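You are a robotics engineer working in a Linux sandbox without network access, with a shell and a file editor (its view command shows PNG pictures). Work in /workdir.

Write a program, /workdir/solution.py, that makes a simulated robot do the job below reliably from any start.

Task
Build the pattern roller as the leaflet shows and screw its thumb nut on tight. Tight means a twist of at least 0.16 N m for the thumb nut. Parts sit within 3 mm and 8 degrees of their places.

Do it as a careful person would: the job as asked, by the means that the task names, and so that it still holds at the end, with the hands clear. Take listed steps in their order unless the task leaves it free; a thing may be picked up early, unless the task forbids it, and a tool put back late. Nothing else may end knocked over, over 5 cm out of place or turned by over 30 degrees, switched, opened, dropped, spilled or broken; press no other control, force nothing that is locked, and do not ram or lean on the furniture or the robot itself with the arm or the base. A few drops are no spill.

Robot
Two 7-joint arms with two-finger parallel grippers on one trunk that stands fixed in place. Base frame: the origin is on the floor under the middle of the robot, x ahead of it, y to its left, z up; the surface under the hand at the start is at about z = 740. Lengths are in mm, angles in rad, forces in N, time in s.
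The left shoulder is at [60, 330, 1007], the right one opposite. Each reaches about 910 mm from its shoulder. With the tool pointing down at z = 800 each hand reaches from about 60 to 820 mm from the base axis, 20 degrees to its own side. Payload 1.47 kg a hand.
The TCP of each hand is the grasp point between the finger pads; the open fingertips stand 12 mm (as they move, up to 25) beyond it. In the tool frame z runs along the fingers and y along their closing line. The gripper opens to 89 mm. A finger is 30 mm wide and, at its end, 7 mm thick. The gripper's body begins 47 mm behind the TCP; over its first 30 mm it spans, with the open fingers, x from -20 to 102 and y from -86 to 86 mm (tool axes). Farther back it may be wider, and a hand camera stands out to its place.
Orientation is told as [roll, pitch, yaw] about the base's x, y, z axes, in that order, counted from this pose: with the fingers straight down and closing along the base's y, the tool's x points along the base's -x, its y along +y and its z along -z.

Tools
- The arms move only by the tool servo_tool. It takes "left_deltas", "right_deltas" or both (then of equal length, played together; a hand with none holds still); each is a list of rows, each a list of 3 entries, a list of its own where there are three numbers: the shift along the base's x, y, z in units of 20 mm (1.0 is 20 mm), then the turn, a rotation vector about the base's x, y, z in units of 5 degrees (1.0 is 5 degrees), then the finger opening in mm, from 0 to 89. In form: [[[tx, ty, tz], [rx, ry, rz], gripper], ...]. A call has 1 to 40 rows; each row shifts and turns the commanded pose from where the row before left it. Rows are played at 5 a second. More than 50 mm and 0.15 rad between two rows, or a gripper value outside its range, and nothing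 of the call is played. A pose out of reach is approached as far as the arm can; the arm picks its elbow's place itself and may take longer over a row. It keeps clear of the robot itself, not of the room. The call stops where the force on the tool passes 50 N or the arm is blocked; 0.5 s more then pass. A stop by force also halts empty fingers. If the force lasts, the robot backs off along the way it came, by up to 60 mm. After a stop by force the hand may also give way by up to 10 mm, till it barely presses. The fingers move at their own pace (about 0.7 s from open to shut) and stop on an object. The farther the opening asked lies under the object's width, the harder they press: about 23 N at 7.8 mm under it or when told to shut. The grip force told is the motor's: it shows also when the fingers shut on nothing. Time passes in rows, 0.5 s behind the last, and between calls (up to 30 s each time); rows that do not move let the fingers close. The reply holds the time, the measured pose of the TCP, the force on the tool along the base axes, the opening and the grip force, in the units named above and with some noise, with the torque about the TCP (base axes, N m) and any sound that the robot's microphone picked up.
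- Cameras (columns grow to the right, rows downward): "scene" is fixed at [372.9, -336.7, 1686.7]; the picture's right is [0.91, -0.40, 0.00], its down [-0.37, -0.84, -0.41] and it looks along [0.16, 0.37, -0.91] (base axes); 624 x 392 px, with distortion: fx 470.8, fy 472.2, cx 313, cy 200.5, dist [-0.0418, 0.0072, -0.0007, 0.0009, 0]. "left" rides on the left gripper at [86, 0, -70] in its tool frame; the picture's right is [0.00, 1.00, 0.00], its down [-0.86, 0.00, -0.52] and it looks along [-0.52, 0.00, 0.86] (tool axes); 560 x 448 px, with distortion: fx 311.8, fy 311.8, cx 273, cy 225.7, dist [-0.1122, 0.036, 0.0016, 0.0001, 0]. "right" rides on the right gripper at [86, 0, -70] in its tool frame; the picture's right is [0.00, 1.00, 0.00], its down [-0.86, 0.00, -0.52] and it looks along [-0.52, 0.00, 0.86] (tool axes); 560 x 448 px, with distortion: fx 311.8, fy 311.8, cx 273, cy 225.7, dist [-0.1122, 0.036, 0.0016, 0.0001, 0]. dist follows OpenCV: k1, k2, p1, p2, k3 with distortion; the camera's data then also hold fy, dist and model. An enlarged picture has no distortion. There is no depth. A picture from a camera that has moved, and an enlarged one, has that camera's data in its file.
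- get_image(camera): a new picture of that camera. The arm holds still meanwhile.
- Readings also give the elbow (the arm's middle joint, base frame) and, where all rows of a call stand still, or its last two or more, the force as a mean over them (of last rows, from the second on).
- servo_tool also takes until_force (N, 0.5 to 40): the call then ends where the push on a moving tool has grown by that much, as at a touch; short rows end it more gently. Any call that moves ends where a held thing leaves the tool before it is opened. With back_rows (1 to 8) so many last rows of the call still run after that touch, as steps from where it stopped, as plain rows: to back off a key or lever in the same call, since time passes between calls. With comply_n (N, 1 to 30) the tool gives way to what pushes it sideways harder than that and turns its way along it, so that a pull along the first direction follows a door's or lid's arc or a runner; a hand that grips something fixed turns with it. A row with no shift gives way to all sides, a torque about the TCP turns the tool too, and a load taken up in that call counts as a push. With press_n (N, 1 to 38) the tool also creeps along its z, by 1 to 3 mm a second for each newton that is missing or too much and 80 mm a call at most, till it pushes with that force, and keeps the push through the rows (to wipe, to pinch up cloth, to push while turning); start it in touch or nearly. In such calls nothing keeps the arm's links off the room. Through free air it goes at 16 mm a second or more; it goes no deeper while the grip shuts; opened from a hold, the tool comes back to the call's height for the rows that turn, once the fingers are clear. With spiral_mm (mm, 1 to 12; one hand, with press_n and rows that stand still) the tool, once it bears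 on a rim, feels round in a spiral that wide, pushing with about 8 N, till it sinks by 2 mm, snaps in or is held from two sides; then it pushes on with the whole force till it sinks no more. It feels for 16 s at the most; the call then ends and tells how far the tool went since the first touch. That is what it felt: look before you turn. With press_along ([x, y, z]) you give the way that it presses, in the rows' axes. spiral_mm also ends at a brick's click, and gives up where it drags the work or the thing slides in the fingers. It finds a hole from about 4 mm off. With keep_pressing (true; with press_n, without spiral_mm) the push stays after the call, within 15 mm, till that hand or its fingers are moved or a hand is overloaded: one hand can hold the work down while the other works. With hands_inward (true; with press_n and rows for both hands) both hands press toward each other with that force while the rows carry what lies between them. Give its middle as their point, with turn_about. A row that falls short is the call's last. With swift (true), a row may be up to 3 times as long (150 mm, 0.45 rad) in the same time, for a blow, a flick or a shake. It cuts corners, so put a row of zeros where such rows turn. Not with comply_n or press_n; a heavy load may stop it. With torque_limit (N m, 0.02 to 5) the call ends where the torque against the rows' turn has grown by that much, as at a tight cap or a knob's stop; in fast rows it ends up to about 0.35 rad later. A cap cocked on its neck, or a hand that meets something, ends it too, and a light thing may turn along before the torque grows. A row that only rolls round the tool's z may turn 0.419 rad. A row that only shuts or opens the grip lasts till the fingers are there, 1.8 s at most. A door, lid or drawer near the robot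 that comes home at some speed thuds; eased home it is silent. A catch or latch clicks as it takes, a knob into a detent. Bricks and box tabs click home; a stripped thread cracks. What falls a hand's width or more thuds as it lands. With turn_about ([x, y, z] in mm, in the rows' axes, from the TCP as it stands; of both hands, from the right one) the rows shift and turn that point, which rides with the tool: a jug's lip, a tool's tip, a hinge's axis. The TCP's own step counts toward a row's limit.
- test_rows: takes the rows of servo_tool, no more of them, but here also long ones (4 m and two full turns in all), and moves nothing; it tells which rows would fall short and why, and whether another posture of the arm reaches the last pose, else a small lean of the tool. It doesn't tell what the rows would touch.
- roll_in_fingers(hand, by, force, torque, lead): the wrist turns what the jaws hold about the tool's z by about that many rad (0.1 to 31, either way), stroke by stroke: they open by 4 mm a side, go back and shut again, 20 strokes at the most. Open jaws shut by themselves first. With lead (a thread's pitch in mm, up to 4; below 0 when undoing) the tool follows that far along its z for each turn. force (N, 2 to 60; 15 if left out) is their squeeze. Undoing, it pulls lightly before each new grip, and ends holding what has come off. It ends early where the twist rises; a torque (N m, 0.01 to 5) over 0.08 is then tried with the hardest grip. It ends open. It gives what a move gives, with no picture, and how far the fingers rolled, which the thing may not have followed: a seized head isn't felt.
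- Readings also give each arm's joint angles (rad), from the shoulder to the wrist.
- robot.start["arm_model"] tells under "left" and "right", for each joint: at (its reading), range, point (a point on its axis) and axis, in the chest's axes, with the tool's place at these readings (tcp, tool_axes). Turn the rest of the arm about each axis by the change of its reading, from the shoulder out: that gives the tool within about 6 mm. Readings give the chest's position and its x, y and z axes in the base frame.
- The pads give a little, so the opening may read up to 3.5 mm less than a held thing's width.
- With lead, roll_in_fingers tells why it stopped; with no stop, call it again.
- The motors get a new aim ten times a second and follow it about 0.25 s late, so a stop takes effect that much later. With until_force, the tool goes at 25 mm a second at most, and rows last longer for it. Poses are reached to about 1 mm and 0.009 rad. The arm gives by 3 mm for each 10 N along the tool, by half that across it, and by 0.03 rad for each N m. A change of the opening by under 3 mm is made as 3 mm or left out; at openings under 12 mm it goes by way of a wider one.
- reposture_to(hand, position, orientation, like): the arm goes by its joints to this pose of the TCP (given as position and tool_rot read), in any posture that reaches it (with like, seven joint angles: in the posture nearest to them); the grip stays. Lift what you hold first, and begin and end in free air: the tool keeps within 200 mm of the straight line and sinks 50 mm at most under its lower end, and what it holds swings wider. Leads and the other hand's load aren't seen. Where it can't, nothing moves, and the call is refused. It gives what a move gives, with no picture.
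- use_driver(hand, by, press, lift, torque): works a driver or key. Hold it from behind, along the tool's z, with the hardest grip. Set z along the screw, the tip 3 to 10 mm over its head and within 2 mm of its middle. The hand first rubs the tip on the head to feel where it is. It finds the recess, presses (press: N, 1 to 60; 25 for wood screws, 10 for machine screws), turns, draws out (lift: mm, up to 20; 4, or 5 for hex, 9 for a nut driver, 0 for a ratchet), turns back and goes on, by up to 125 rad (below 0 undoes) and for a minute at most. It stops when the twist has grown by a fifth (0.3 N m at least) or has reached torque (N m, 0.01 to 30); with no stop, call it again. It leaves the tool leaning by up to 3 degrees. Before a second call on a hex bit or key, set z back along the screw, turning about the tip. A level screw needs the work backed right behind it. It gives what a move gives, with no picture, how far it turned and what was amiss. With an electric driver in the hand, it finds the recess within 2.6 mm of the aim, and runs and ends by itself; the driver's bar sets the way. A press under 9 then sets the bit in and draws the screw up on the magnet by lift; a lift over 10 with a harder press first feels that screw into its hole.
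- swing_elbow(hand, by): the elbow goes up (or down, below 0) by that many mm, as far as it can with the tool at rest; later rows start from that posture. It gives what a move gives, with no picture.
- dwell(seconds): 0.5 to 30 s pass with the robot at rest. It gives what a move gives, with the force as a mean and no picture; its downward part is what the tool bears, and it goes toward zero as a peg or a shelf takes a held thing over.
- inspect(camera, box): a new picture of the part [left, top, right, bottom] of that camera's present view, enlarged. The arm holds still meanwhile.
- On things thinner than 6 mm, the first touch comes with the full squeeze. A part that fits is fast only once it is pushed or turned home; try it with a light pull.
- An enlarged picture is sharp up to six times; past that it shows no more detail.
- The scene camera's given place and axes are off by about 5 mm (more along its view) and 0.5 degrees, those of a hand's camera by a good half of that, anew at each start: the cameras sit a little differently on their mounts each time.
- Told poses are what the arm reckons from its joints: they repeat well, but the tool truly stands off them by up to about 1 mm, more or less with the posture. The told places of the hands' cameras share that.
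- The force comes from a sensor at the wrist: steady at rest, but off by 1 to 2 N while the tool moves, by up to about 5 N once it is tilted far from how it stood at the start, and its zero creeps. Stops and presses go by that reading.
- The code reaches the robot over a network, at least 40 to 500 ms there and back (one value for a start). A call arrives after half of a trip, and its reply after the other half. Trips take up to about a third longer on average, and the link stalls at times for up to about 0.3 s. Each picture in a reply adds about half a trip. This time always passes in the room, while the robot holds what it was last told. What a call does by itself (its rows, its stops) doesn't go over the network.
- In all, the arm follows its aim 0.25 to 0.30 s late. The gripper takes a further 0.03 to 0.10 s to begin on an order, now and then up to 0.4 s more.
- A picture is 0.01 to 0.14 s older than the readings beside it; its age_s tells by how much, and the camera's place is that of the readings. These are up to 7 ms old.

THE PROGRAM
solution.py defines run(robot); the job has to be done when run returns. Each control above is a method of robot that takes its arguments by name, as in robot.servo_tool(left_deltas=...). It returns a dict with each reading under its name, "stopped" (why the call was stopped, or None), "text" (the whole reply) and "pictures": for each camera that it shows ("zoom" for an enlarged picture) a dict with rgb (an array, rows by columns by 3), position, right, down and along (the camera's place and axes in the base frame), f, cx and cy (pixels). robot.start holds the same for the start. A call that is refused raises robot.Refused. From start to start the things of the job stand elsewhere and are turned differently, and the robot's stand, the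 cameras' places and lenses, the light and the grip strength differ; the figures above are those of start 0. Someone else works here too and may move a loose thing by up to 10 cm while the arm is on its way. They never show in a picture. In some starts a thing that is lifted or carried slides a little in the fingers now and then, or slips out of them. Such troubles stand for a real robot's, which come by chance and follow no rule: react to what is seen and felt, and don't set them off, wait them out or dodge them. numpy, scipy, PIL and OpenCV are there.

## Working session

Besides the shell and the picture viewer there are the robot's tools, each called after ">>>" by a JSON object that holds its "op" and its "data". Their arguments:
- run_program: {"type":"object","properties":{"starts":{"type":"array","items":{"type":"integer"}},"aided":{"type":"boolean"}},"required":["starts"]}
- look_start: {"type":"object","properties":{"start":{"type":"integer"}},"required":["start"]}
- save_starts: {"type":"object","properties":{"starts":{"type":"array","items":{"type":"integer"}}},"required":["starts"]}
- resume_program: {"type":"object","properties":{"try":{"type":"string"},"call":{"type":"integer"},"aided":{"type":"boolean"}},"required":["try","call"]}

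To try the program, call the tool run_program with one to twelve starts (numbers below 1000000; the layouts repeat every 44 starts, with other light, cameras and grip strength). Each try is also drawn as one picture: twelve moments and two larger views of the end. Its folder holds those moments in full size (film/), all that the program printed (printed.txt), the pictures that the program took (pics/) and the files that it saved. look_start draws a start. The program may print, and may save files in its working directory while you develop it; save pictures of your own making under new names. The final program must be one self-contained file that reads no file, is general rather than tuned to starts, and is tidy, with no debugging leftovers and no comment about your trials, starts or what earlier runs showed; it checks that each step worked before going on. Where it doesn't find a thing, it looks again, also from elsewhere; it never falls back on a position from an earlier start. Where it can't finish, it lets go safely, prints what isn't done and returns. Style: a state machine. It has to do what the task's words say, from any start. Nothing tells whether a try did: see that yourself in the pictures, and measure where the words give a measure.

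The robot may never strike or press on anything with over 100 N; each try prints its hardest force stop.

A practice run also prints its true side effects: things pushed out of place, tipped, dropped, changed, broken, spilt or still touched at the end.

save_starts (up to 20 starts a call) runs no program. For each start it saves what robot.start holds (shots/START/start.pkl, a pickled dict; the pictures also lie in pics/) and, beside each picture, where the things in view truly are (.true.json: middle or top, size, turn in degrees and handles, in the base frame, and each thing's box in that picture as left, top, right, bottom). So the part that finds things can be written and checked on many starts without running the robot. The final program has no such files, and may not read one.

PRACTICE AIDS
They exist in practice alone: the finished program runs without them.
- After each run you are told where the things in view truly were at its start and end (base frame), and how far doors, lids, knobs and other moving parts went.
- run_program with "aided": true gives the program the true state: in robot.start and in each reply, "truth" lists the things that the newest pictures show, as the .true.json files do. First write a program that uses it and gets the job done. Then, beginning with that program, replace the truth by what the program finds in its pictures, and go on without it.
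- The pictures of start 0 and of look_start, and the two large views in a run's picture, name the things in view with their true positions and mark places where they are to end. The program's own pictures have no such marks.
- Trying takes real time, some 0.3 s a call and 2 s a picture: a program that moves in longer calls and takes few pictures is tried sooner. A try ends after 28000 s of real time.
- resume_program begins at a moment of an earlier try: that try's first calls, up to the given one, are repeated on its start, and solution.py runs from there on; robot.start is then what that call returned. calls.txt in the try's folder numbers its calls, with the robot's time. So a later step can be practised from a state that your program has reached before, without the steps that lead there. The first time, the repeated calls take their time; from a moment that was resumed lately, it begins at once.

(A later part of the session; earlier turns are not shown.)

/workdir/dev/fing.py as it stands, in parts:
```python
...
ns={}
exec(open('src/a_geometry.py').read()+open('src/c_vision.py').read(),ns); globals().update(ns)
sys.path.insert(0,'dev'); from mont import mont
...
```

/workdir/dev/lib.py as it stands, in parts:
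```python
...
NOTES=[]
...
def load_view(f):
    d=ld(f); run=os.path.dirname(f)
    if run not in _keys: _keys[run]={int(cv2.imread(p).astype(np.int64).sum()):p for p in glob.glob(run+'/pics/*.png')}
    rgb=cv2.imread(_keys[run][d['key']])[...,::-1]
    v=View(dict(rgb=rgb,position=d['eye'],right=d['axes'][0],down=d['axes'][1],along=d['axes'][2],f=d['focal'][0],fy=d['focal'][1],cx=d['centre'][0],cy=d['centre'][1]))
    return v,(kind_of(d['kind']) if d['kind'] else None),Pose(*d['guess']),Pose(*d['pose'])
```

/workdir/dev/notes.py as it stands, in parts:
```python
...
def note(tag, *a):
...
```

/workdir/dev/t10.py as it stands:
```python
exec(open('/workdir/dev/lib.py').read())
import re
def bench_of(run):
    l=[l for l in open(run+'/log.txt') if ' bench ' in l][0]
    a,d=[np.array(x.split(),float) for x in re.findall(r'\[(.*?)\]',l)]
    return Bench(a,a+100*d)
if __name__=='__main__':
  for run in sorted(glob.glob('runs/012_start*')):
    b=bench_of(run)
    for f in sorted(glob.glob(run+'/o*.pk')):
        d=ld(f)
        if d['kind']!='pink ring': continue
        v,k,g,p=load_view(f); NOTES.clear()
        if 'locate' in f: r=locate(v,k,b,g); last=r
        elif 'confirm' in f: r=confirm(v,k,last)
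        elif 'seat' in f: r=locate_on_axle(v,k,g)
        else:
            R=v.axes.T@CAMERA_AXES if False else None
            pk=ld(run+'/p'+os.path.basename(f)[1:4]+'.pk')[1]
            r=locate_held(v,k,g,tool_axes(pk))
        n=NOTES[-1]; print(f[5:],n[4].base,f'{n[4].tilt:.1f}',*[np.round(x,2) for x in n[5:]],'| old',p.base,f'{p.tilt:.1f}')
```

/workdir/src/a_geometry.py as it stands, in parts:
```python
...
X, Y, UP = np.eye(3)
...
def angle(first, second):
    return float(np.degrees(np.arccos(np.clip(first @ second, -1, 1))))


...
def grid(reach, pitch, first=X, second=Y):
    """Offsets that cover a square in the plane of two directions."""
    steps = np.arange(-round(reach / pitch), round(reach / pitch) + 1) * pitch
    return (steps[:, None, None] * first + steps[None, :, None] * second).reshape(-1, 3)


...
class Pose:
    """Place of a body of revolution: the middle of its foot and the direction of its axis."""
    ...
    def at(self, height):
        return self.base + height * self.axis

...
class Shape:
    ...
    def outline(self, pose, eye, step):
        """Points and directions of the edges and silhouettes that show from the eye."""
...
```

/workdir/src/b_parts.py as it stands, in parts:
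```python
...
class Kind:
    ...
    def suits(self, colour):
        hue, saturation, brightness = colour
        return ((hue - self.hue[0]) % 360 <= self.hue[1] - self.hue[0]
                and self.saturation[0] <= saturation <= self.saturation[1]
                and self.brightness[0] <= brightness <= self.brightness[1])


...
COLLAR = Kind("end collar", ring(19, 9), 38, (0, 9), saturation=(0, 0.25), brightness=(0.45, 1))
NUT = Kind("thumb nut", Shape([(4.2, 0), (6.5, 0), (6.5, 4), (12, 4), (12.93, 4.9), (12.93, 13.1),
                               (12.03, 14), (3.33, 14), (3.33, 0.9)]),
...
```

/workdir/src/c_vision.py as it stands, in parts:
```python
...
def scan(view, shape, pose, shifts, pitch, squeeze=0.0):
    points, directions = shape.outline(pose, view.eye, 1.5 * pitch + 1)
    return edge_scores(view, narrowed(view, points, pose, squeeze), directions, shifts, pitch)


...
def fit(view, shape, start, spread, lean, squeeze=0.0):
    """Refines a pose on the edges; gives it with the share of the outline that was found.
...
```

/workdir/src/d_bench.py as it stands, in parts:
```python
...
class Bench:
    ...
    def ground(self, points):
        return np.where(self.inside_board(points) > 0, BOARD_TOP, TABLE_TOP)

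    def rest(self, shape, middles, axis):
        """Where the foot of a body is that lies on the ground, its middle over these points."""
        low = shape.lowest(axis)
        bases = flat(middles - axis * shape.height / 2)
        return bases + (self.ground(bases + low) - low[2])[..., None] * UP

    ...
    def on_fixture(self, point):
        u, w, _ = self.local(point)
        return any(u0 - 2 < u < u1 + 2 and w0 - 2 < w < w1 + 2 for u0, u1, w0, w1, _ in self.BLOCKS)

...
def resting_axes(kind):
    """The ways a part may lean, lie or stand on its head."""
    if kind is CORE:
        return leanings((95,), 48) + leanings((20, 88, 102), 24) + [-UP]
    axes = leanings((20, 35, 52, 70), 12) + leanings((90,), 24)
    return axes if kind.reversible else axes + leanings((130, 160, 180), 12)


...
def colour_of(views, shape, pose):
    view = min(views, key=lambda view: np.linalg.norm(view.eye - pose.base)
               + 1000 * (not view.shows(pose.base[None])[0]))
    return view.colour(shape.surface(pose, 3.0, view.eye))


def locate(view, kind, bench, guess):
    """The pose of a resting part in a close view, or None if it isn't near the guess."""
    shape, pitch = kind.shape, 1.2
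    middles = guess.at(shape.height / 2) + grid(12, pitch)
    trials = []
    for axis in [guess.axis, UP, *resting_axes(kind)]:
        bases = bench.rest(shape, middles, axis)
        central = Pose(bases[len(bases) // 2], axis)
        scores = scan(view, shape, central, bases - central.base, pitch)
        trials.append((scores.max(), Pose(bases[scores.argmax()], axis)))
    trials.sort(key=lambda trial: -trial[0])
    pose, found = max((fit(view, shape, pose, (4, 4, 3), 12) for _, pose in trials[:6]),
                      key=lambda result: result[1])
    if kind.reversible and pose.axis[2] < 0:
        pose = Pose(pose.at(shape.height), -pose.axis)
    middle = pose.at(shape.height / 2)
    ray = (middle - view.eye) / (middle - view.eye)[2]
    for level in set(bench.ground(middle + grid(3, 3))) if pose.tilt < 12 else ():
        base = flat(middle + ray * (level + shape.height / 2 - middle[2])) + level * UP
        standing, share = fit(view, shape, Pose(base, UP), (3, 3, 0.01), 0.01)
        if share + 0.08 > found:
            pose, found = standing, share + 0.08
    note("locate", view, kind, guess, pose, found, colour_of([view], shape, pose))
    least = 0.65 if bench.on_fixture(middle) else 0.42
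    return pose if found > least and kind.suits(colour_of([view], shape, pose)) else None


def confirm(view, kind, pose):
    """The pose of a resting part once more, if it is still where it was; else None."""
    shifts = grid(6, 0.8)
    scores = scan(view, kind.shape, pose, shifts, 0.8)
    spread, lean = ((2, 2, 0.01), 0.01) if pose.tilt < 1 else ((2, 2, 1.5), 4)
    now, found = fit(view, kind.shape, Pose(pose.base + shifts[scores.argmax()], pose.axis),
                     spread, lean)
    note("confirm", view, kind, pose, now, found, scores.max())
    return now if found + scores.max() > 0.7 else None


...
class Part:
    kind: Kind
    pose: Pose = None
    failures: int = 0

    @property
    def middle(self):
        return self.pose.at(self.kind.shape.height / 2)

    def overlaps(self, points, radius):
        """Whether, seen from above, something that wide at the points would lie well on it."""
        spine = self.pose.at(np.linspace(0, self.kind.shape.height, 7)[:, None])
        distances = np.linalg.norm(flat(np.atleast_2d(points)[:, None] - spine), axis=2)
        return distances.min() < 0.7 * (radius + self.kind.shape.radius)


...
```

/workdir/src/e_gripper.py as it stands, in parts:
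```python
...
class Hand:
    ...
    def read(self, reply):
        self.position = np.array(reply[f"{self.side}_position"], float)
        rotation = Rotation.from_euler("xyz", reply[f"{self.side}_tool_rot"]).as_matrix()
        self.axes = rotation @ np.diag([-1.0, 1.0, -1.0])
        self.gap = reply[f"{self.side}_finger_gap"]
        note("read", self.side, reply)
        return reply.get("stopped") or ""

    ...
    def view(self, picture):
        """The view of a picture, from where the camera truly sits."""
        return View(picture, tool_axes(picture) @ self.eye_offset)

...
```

View /workdir/view/m1.png

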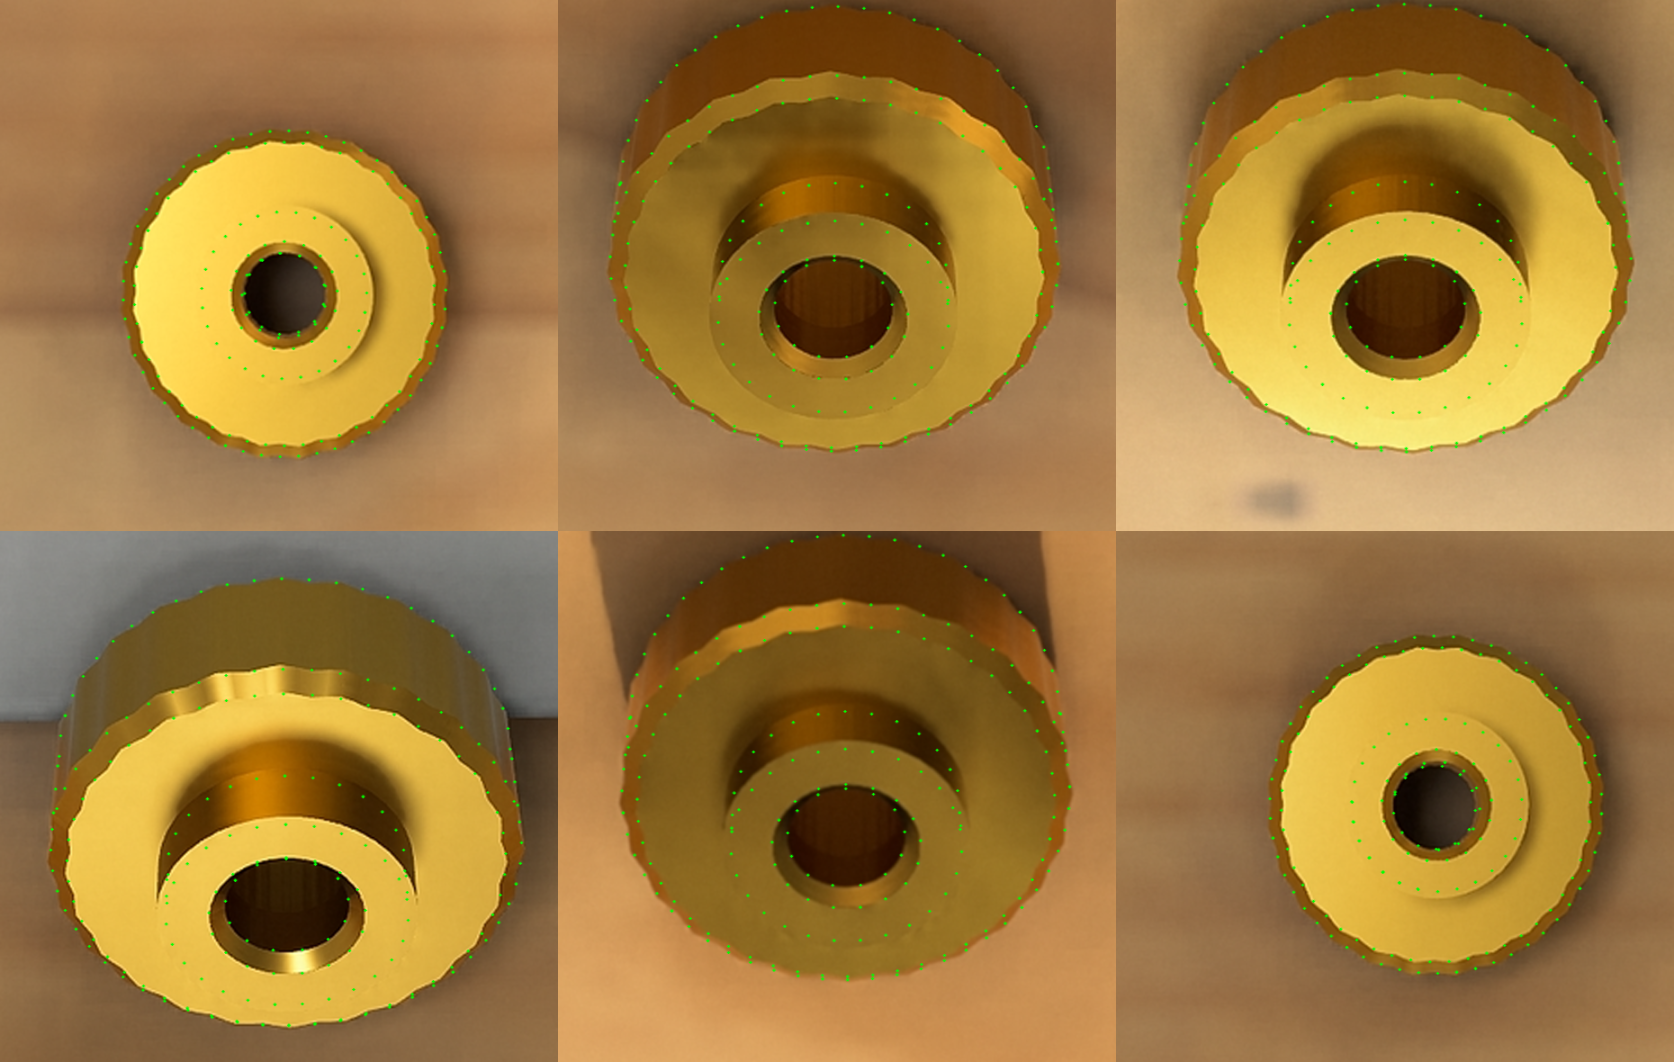

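```bash
cd /workdir; python - <<'E'
def sub(p,a,b):
    s=open(p).read(); assert s.count(a)==1,(p,a,s.count(a)); open(p,'w').write(s.replace(a,b))
sub('src/b_parts.py','(6.5, 0), (6.5, 4)','(7, 0), (7, 4)')
p='src/d_bench.py'; s=open(p).read()
a=s.index('def locate(view'); b=s.index('def confirm(')
s=s[:a]+'''def best_fit(view, shape, starts, spread, lean):
    """Of the fits from several poses, the one that explains the most edge."""
    return max((fit(view, shape, start, spread, lean) for start in starts),
               key=lambda result: (result[1] - 0.3) * len(shape.outline(result[0], view.eye, 1)[0]))


def locate(view, kind, bench, guess):
    """The pose of a resting part in a close view, or None if it isn't near the guess."""
    shape, pitch = kind.shape, 1.2
    middles = guess.at(shape.height / 2) + grid(12, pitch)
    trials = []
    for axis in [guess.axis, UP, *resting_axes(kind)]:
        bases = bench.rest(shape, middles, axis)
        central = Pose(bases[len(bases) // 2], axis)
        scores = scan(view, shape, central, bases - central.base, pitch)
        trials.append((scores.max(), Pose(bases[scores.argmax()], axis)))
    starts = [pose for _, pose in sorted(trials, key=lambda trial: -trial[0])]
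    starts = ([pose for pose in starts if pose.tilt < 110][:5]
              + [pose for pose in starts if pose.tilt >= 110][:3])
    pose, found = best_fit(view, shape, starts, (4, 4, 3), 12)
    if kind.reversible and pose.tilt > 90:
        pose = pose.turned_over(shape.height)
    middle, plumb = pose.at(shape.height / 2), np.sign(pose.axis[2]) * UP
    ray = (middle - view.eye) / (middle - view.eye)[2]
    for level in set(bench.ground(middle + grid(3, 3))) if angle(pose.axis, plumb) < 12 else ():
        start = middle + ray * (level + shape.height / 2 - middle[2]) - plumb * shape.height / 2
        standing, share = fit(view, shape, Pose(start, plumb), (3, 3, 0.01), 0.01)
        note("flat", pose, found, share)
        if share + 0.03 > found:
            pose, found = standing, share + 0.03
    note("locate", view, kind, guess, pose, found, colour_of([view], shape, pose))
    least = 0.65 if bench.on_fixture(middle) else 0.5
    return pose if found > least and kind.suits(colour_of([view], shape, pose)) else None


'''+s[b:]
open(p,'w').write(s)
sub('src/a_geometry.py','''    @property
    def tilt(self):''','''    def turned_over(self, height):
        """The pose that has its foot at that height of this one and points the other way."""
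        return Pose(self.at(height), -self.axis)

    @property
    def tilt(self):''')
E
cat > dev/t12.py <<'E'
exec(open('/workdir/dev/t10.py').read().split("if __name__")[0])
for run in sorted(sum((glob.glob(g) for g in sys.argv[1:]),[])):
    b=bench_of(run); o=[]
    for f in sorted(glob.glob(run+'/o*locate.pk')):
        v,k,g,p=load_view(f); NOTES.clear(); r=locate(v,k,b,g); n=NOTES[-1]; fl=[x for x in NOTES if x[0]=='flat']
        q=n[4]; d=q.at(k.shape.height/2)-p.at(k.shape.height/2)
        odd=r is None or np.linalg.norm(d)>.7 or angle(q.axis,p.axis)>2 or (fl and fl[0][2]-max(x[3] for x in fl)>0.012)
        if odd: print(f[5:-10],k.name,'NONE' if r is None else '',f'f{n[5]:.2f} t{q.tilt:.0f} (old {p.tilt:.0f}) d',d,*[f'free t{x[1].tilt:.1f} z{x[1].base[2]:.1f} {x[2]:.2f} flat {x[3]:.2f}' for x in fl],flush=True)
        else: o.append(1)
    print(run,len(o),'unchanged',flush=True)
E
(timeout 570 python dev/t12.py 'runs/01[23]_start*' runs/015_start7 > /tmp/a.txt &  timeout 570 python dev/t12.py runs/015_start10 'runs/015_start[34]*' > /tmp/b.txt; wait); cat /tmp/a.txt /tmp/b.txt
```

```text
012_start0/o014 core  f0.96 t0 (old 0) d [ 0.07 -0.04 -0.59] free t0.1 z748.4 0.96 flat 0.81
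012_start0/o020 blue ring  f0.82 t1 (old 0) d [ 0.02  0.12 -0.75] free t1.4 z748.3 0.82 flat 0.78
012_start0/o032 black ring  f0.85 t0 (old 0) d [-0. -0. -0.] free t0.4 z748.2 0.84 flat 0.82
012_start0/o038 spacer  f0.84 t0 (old 0) d [0. 0. 0.] free t1.0 z751.1 0.82 flat 0.81
012_start0/o044 orange ring  f0.77 t0 (old 0) d [-0. -0.  0.] free t0.9 z749.3 0.75 flat 0.74
012_start0/o056 pink ring  f0.82 t0 (old 0) d [-0.01  0.01  0.  ] free t1.1 z748.2 0.81 flat 0.79
runs/012_start0 4 unchanged
012_start1/o018 core  f0.95 t0 (old 0) d [ 0.01  0.06 -0.37] free t0.1 z739.6 0.95 flat 0.85
012_start1/o024 blue ring  f0.79 t2 (old 0) d [-0.16  0.   -0.62] free t1.8 z748.4 0.79 flat 0.75
012_start1/o038 black ring  f0.82 t0 (old 0) d [0. 0. 0.] free t0.4 z748.0 0.81 flat 0.79
012_start1/o050 orange ring  f0.75 t1 (old 0) d [-0.03  0.11 -0.86] free t1.3 z748.1 0.75 flat 0.71
012_start1/o062 pink ring  f0.81 t0 (old 7) d [-0.38 -0.25 -9.36] free t1.1 z748.4 0.80 flat 0.78
runs/012_start1 6 unchanged
012_start2/o014 core  f0.93 t0 (old 0) d [ 0.06  0.01 -0.43] free t0.1 z748.6 0.93 flat 0.82
012_start2/o020 blue ring  f0.78 t1 (old 0) d [-0.1   0.04 -0.22] free t1.2 z748.8 0.78 flat 0.75
012_start2/o036 black ring  f0.75 t0 (old 0) d [-0. -0.  0.] free t0.4 z748.1 0.74 flat 0.72
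012_start2/o050 orange ring  f0.75 t0 (old 0) d [ 0. -0. -0.] free t1.0 z747.7 0.74 flat 0.72
012_start2/o062 pink ring  f0.77 t0 (old 0) d [-0.02  0.01  0.  ] free t1.2 z750.9 0.75 flat 0.74
012_start2/o094 thumb nut NONE f0.59 t91 (old 91) d [-0.    0.03 -0.15]
012_start2/o096 thumb nut NONE f0.45 t90 (old 90) d [ 0.   -0.02 -0.15]
012_start2/o098 thumb nut NONE f0.47 t87 (old 93) d [-4.07 -0.01  1.96]
012_start2/o148 thumb nut NONE f0.41 t77 (old 77) d [0.11 0.03 0.6 ]
012_start2/o150 thumb nut NONE f0.57 t91 (old 91) d [ 0.   -0.01  0.22]
runs/012_start2 6 unchanged
012_start5/o014 core  f0.93 t0 (old 0) d [ 0.08 -0.31  0.01] free t0.4 z749.0 0.93 flat 0.71
012_start5/o020 blue ring  f0.77 t1 (old 0) d [-0.09  0.07 -0.27] free t1.3 z748.7 0.77 flat 0.73
012_start5/o044 orange ring  f0.70 t2 (old 0) d [-0.13  0.09 -0.35] free t1.7 z748.6 0.70 flat 0.66
012_start5/o056 pink ring  f0.74 t0 (old 10) d [-0.32  0.12 -8.09] free t1.5 z748.7 0.73 flat 0.71
runs/012_start5 6 unchanged
012_start9/o014 core  f0.94 t0 (old 0) d [ 0.03  0.   -0.44] free t0.1 z748.6 0.94 flat 0.88
012_start9/o020 blue ring  f0.79 t1 (old 0) d [ 0.1   0.04 -0.96] free t1.3 z748.0 0.79 flat 0.75
012_start9/o044 orange ring  f0.76 t1 (old 0) d [ 0.1   0.   -0.88] free t1.3 z748.1 0.76 flat 0.72
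012_start9/o056 pink ring  f0.83 t0 (old 0) d [-0.01  0.01 -6.99] free t0.7 z748.3 0.82 flat 0.80
runs/012_start9 6 unchanged
013_start26/o014 core  f0.95 t0 (old 0) d [0. 0. 0.] free t0.4 z748.8 0.95 flat 0.72
013_start26/o020 blue ring  f0.79 t1 (old 0) d [-0.01  0.08 -0.53] free t1.0 z748.5 0.79 flat 0.76
013_start26/o038 spacer  f0.84 t0 (old 0) d [0. 0. 0.] free t1.0 z748.7 0.82 flat 0.81
013_start26/o044 orange ring  f0.78 t0 (old 0) d [0. 0. 0.] free t0.5 z748.4 0.77 flat 0.75
013_start26/o050 spacer  f0.85 t0 (old 0) d [0. 0. 0.] free t0.6 z748.8 0.84 flat 0.82
013_start26/o060 pink ring  f0.81 t0 (old 0) d [0. 0. 0.] free t1.4 z748.7 0.80 flat 0.78
runs/013_start26 5 unchanged
013_start3/o014 core  f0.96 t0 (old 0) d [0. 0. 0.] free t0.4 z748.3 0.96 flat 0.73
013_start3/o020 blue ring  f0.81 t2 (old 0) d [ 0.01  0.18 -0.96] free t2.0 z748.0 0.81 flat 0.77
013_start3/o048 orange ring  f0.76 t2 (old 0) d [-0.05  0.15 -0.89] free t1.7 z748.1 0.76 flat 0.71
013_start3/o075 pink ring  f0.76 t0 (old 0) d [0. 0. 0.] free t1.3 z748.1 0.76 flat 0.73
runs/013_start3 8 unchanged
013_start30/o014 core  f0.95 t0 (old 0) d [0. 0. 0.] free t0.2 z749.1 0.95 flat 0.72
013_start30/o020 blue ring  f0.79 t1 (old 0) d [-0.02  0.09 -0.17] free t1.1 z748.8 0.79 flat 0.76
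013_start30/o044 orange ring  f0.77 t0 (old 0) d [0. 0. 0.] free t1.0 z748.8 0.77 flat 0.74
013_start30/o056 pink ring  f0.79 t0 (old 0) d [0. 0. 0.] free t0.8 z748.8 0.78 flat 0.76
runs/013_start30 7 unchanged
013_start48/o014 core  f0.95 t0 (old 0) d [0. 0. 0.] free t0.1 z748.5 0.95 flat 0.87
013_start48/o020 blue ring  f0.81 t1 (old 0) d [-0.01  0.08 -0.79] free t1.0 z748.2 0.81 flat 0.77
013_start48/o059 orange ring  f0.77 t1 (old 0) d [-0.03  0.09 -0.66] free t1.1 z748.3 0.77 flat 0.73
013_start48/o074 orange ring  f0.76 t1 (old 0) d [-0.08  0.03 -0.9 ] free t1.1 z748.1 0.76 flat 0.72
013_start48/o086 pink ring  f0.75 t0 (old 0) d [ 0. -0. -0.] free t1.1 z749.9 0.74 flat 0.72
runs/013_start48 7 unchanged
015_start7/o014 core  f0.97 t0 (old 0) d [0. 0. 0.] free t0.1 z748.5 0.97 flat 0.86
015_start7/o029 core NONE f0.10 t180 (old 20) d [ 4.37 -8.94 -3.77] free t176.8 z849.3 0.10 flat 0.07
015_start7/o043 core NONE f0.47 t93 (old 93) d [0. 0. 0.]
015_start7/o045 core NONE f0.23 t85 (old 99) d [0.52 0.14 2.17]
015_start7/o059 core NONE f0.32 t103 (old 103) d [0. 0. 0.]
015_start7/o080 core  f0.84 t0 (old 0) d [ 0.11 -0.02  0.  ] free t0.2 z740.0 0.84 flat 0.79
015_start7/o086 blue ring  f0.79 t1 (old 0) d [-0.05  0.08 -0.47] free t1.2 z748.5 0.79 flat 0.76
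015_start7/o101 blue ring  f0.81 t9 (old 9) d [0. 0. 0.] free t8.7 z755.9 0.81 flat 0.39
015_start7/o104 blue ring  f0.76 t7 (old 9) d [ 0.15  0.06 -2.43] free t7.4 z753.8 0.76 flat 0.39
015_start7/o131 black ring  f0.85 t0 (old 0) d [0. 0. 0.] free t0.2 z747.9 0.84 flat 0.82
015_start7/o170 spacer  f0.76 t0 (old 0) d [0. 0. 0.] free t1.9 z751.6 0.75 flat 0.73
015_start7/o176 orange ring  f0.73 t0 (old 0) d [0. 0. 0.] free t0.6 z748.9 0.72 flat 0.70
015_start7/o191 orange ring  f0.84 t1 (old 0) d [ 0.09  0.02 -0.66] free t1.1 z739.3 0.84 flat 0.80
015_start7/o218 pink ring  f0.84 t0 (old 0) d [0. 0. 0.] free t1.3 z748.2 0.84 flat 0.81
015_start7/o233 pink ring  f0.84 t0 (old 0) d [0. 0. 0.] free t1.4 z747.9 0.83 flat 0.81
015_start7/o254 end collar  f0.84 t0 (old 0) d [0. 0. 0.] free t7.4 z752.6 0.84 flat 0.81
015_start7/o256 end collar  f0.81 t3 (old 0) d [0.15 0.03 0.55] free t3.0 z749.6 0.81 flat 0.74
015_start7/o258 end collar  f0.91 t7 (old 7) d [0. 0. 0.] free t7.0 z751.5 0.91 flat 0.65
015_start7/o279 thumb nut  f0.82 t180 (old 0) d [-0.05  0.02  0.  ] free t179.8 z755.2 0.80 flat 0.79
015_start7/o316 thumb nut NONE f0.43 t91 (old 91) d [ 0.01 -0.2  -0.97]
015_start7/o319 thumb nut NONE f0.40 t90 (old 90) d [-0.02  0.01  0.28]
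015_start7/o345 thumb nut NONE f0.46 t96 (old 96) d [-0. -0. -0.]
015_start7/o359 thumb nut NONE f0.33 t89 (old 89) d [ 0.56  0.35 -2.45]
015_start7/o398 thumb nut NONE f0.49 t87 (old 87) d [-0.    0.01  0.1 ]
015_start7/o412 thumb nut NONE f0.39 t91 (old 91) d [-0.01 -0.18 -0.28]
runs/015_start7 14 unchanged
015_start10/o018 core  f0.96 t0 (old 0) d [0. 0. 0.] free t0.1 z739.4 0.96 flat 0.82
015_start10/o022 blue ring  f0.81 t2 (old 0) d [-0.02  0.18 -0.89] free t2.0 z748.1 0.81 flat 0.76
015_start10/o064 black ring  f0.85 t0 (old 0) d [0. 0. 0.] free t0.5 z748.3 0.84 flat 0.82
015_start10/o106 orange ring  f0.79 t2 (old 0) d [-0.04  0.14 -0.96] free t1.6 z748.0 0.79 flat 0.74
015_start10/o121 orange ring  f0.78 t2 (old 0) d [ 0.    0.14 -0.96] free t1.5 z748.0 0.78 flat 0.73
015_start10/o148 pink ring  f0.77 t0 (old 0) d [0. 0. 0.] free t1.1 z748.9 0.76 flat 0.74
015_start10/o163 pink ring  f0.77 t0 (old 0) d [0. 0. 0.] free t1.3 z739.2 0.77 flat 0.74
015_start10/o221 thumb nut  f0.82 t180 (old 0) d [-0.  0.  0.] free t179.8 z754.8 0.79 flat 0.79
015_start10/o236 thumb nut  f0.82 t180 (old 0) d [0.04 0.01 0.  ] free t179.9 z754.2 0.79 flat 0.79
015_start10/o252 thumb nut  f0.83 t180 (old 0) d [ 0.02 -0.    0.  ] free t179.8 z755.2 0.80 flat 0.80
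015_start10/o267 thumb nut  f0.82 t180 (old 0) d [ 0.02 -0.02  0.  ] free t179.8 z754.1 0.79 flat 0.79
runs/015_start10 13 unchanged
015_start33/o014 core  f0.95 t0 (old 0) d [0. 0. 0.] free t0.2 z748.8 0.95 flat 0.76
015_start33/o033 core  f0.94 t0 (old 0) d [0. 0. 0.] free t0.2 z739.9 0.94 flat 0.78
015_start33/o039 blue ring  f0.76 t2 (old 0) d [-0.14  0.12 -0.76] free t2.0 z748.2 0.76 flat 0.72
015_start33/o054 blue ring  f0.79 t2 (old 0) d [-0.01  0.16 -0.73] free t1.8 z748.3 0.79 flat 0.74
015_start33/o081 black ring  f0.73 t1 (old 0) d [-0.07  0.07 -1.15] free t1.1 z747.8 0.73 flat 0.69
015_start33/o123 orange ring  f0.73 t0 (old 0) d [0. 0. 0.] free t2.0 z748.5 0.73 flat 0.70
015_start33/o138 orange ring  f0.75 t2 (old 0) d [0.01 0.17 0.67] free t2.2 z749.7 0.75 flat 0.67
015_start33/o165 pink ring  f0.75 t0 (old 0) d [0. 0. 0.] free t1.2 z749.7 0.74 flat 0.72
015_start33/o180 pink ring  f0.74 t0 (old 0) d [0. 0. 0.] free t1.2 z750.1 0.73 flat 0.71
015_start33/o253 thumb nut  f0.81 t180 (old 0) d [ 0.01 -0.01  0.  ] free t179.7 z755.2 0.78 flat 0.78
015_start33/o268 thumb nut  f0.80 t180 (old 0) d [-0.02 -0.02  0.  ] free t179.8 z755.1 0.78 flat 0.77
runs/015_start33 14 unchanged
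015_start37/o014 core  f0.92 t0 (old 0) d [0. 0. 0.] free t0.4 z748.5 0.92 flat 0.71
015_start37/o018 blue ring  f0.85 t1 (old 0) d [ 0.07  0.05 -0.71] free t1.0 z748.3 0.85 flat 0.82
015_start37/o147 pink ring  f0.84 t0 (old 0) d [0. 0. 0.] free t0.4 z748.6 0.82 flat 0.81
015_start37/o162 pink ring  f0.83 t0 (old 0) d [0. 0. 0.] free t0.8 z748.8 0.81 flat 0.80
015_start37/o204 thumb nut NONE f0.45 t90 (old 90) d [0.   0.01 0.08]
015_start37/o218 thumb nut NONE f0.35 t92 (old 91) d [-0.5  -3.03  0.82]
015_start37/o220 thumb nut  f0.57 t86 (old 86) d [-0.1  -0.13  2.8 ]
015_start37/o222 thumb nut NONE f0.47 t90 (old 72) d [-1.03 -0.16 -0.26]
015_start37/o224 thumb nut  f0.57 t92 (old 90) d [-3.08 -9.12 -1.91]
runs/015_start37 14 unchanged
015_start41/o014 core  f0.95 t0 (old 0) d [0. 0. 0.] free t0.3 z748.1 0.95 flat 0.71
runs/015_start41 4 unchanged
015_start43/o014 core  f0.97 t0 (old 0) d [0. 0. 0.] free t0.1 z748.5 0.97 flat 0.84
015_start43/o029 core  f0.98 t0 (old 0) d [0. 0. 0.] free t0.1 z748.5 0.98 flat 0.84
015_start43/o035 blue ring  f0.88 t1 (old 0) d [-0.04  0.09 -0.64] free t1.2 z748.4 0.88 flat 0.84
015_start43/o050 blue ring  f0.89 t5 (old 5) d [0. 0. 0.] free t5.1 z750.3 0.89 flat 0.73
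015_start43/o119 orange ring  f0.78 t1 (old 0) d [ 0.12  0.02 -0.14] free t1.4 z748.9 0.78 flat 0.75
015_start43/o134 orange ring  f0.81 t0 (old 0) d [0. 0. 0.] free t1.3 z748.8 0.81 flat 0.78
015_start43/o176 pink ring  f0.79 t0 (old 0) d [-0.  0.  0.] free t1.4 z749.0 0.77 flat 0.76
015_start43/o233 thumb nut  f0.81 t180 (old 0) d [ 0.04 -0.04  0.  ] free t179.9 z755.1 0.78 flat 0.78
015_start43/o267 thumb nut  f0.83 t180 (old 0) d [ 0.03 -0.03  0.  ] free t179.9 z755.1 0.81 flat 0.80
015_start43/o282 thumb nut  f0.76 t143 (old 37) d [-2.42  0.01  3.65]
runs/015_start43 15 unchanged
```

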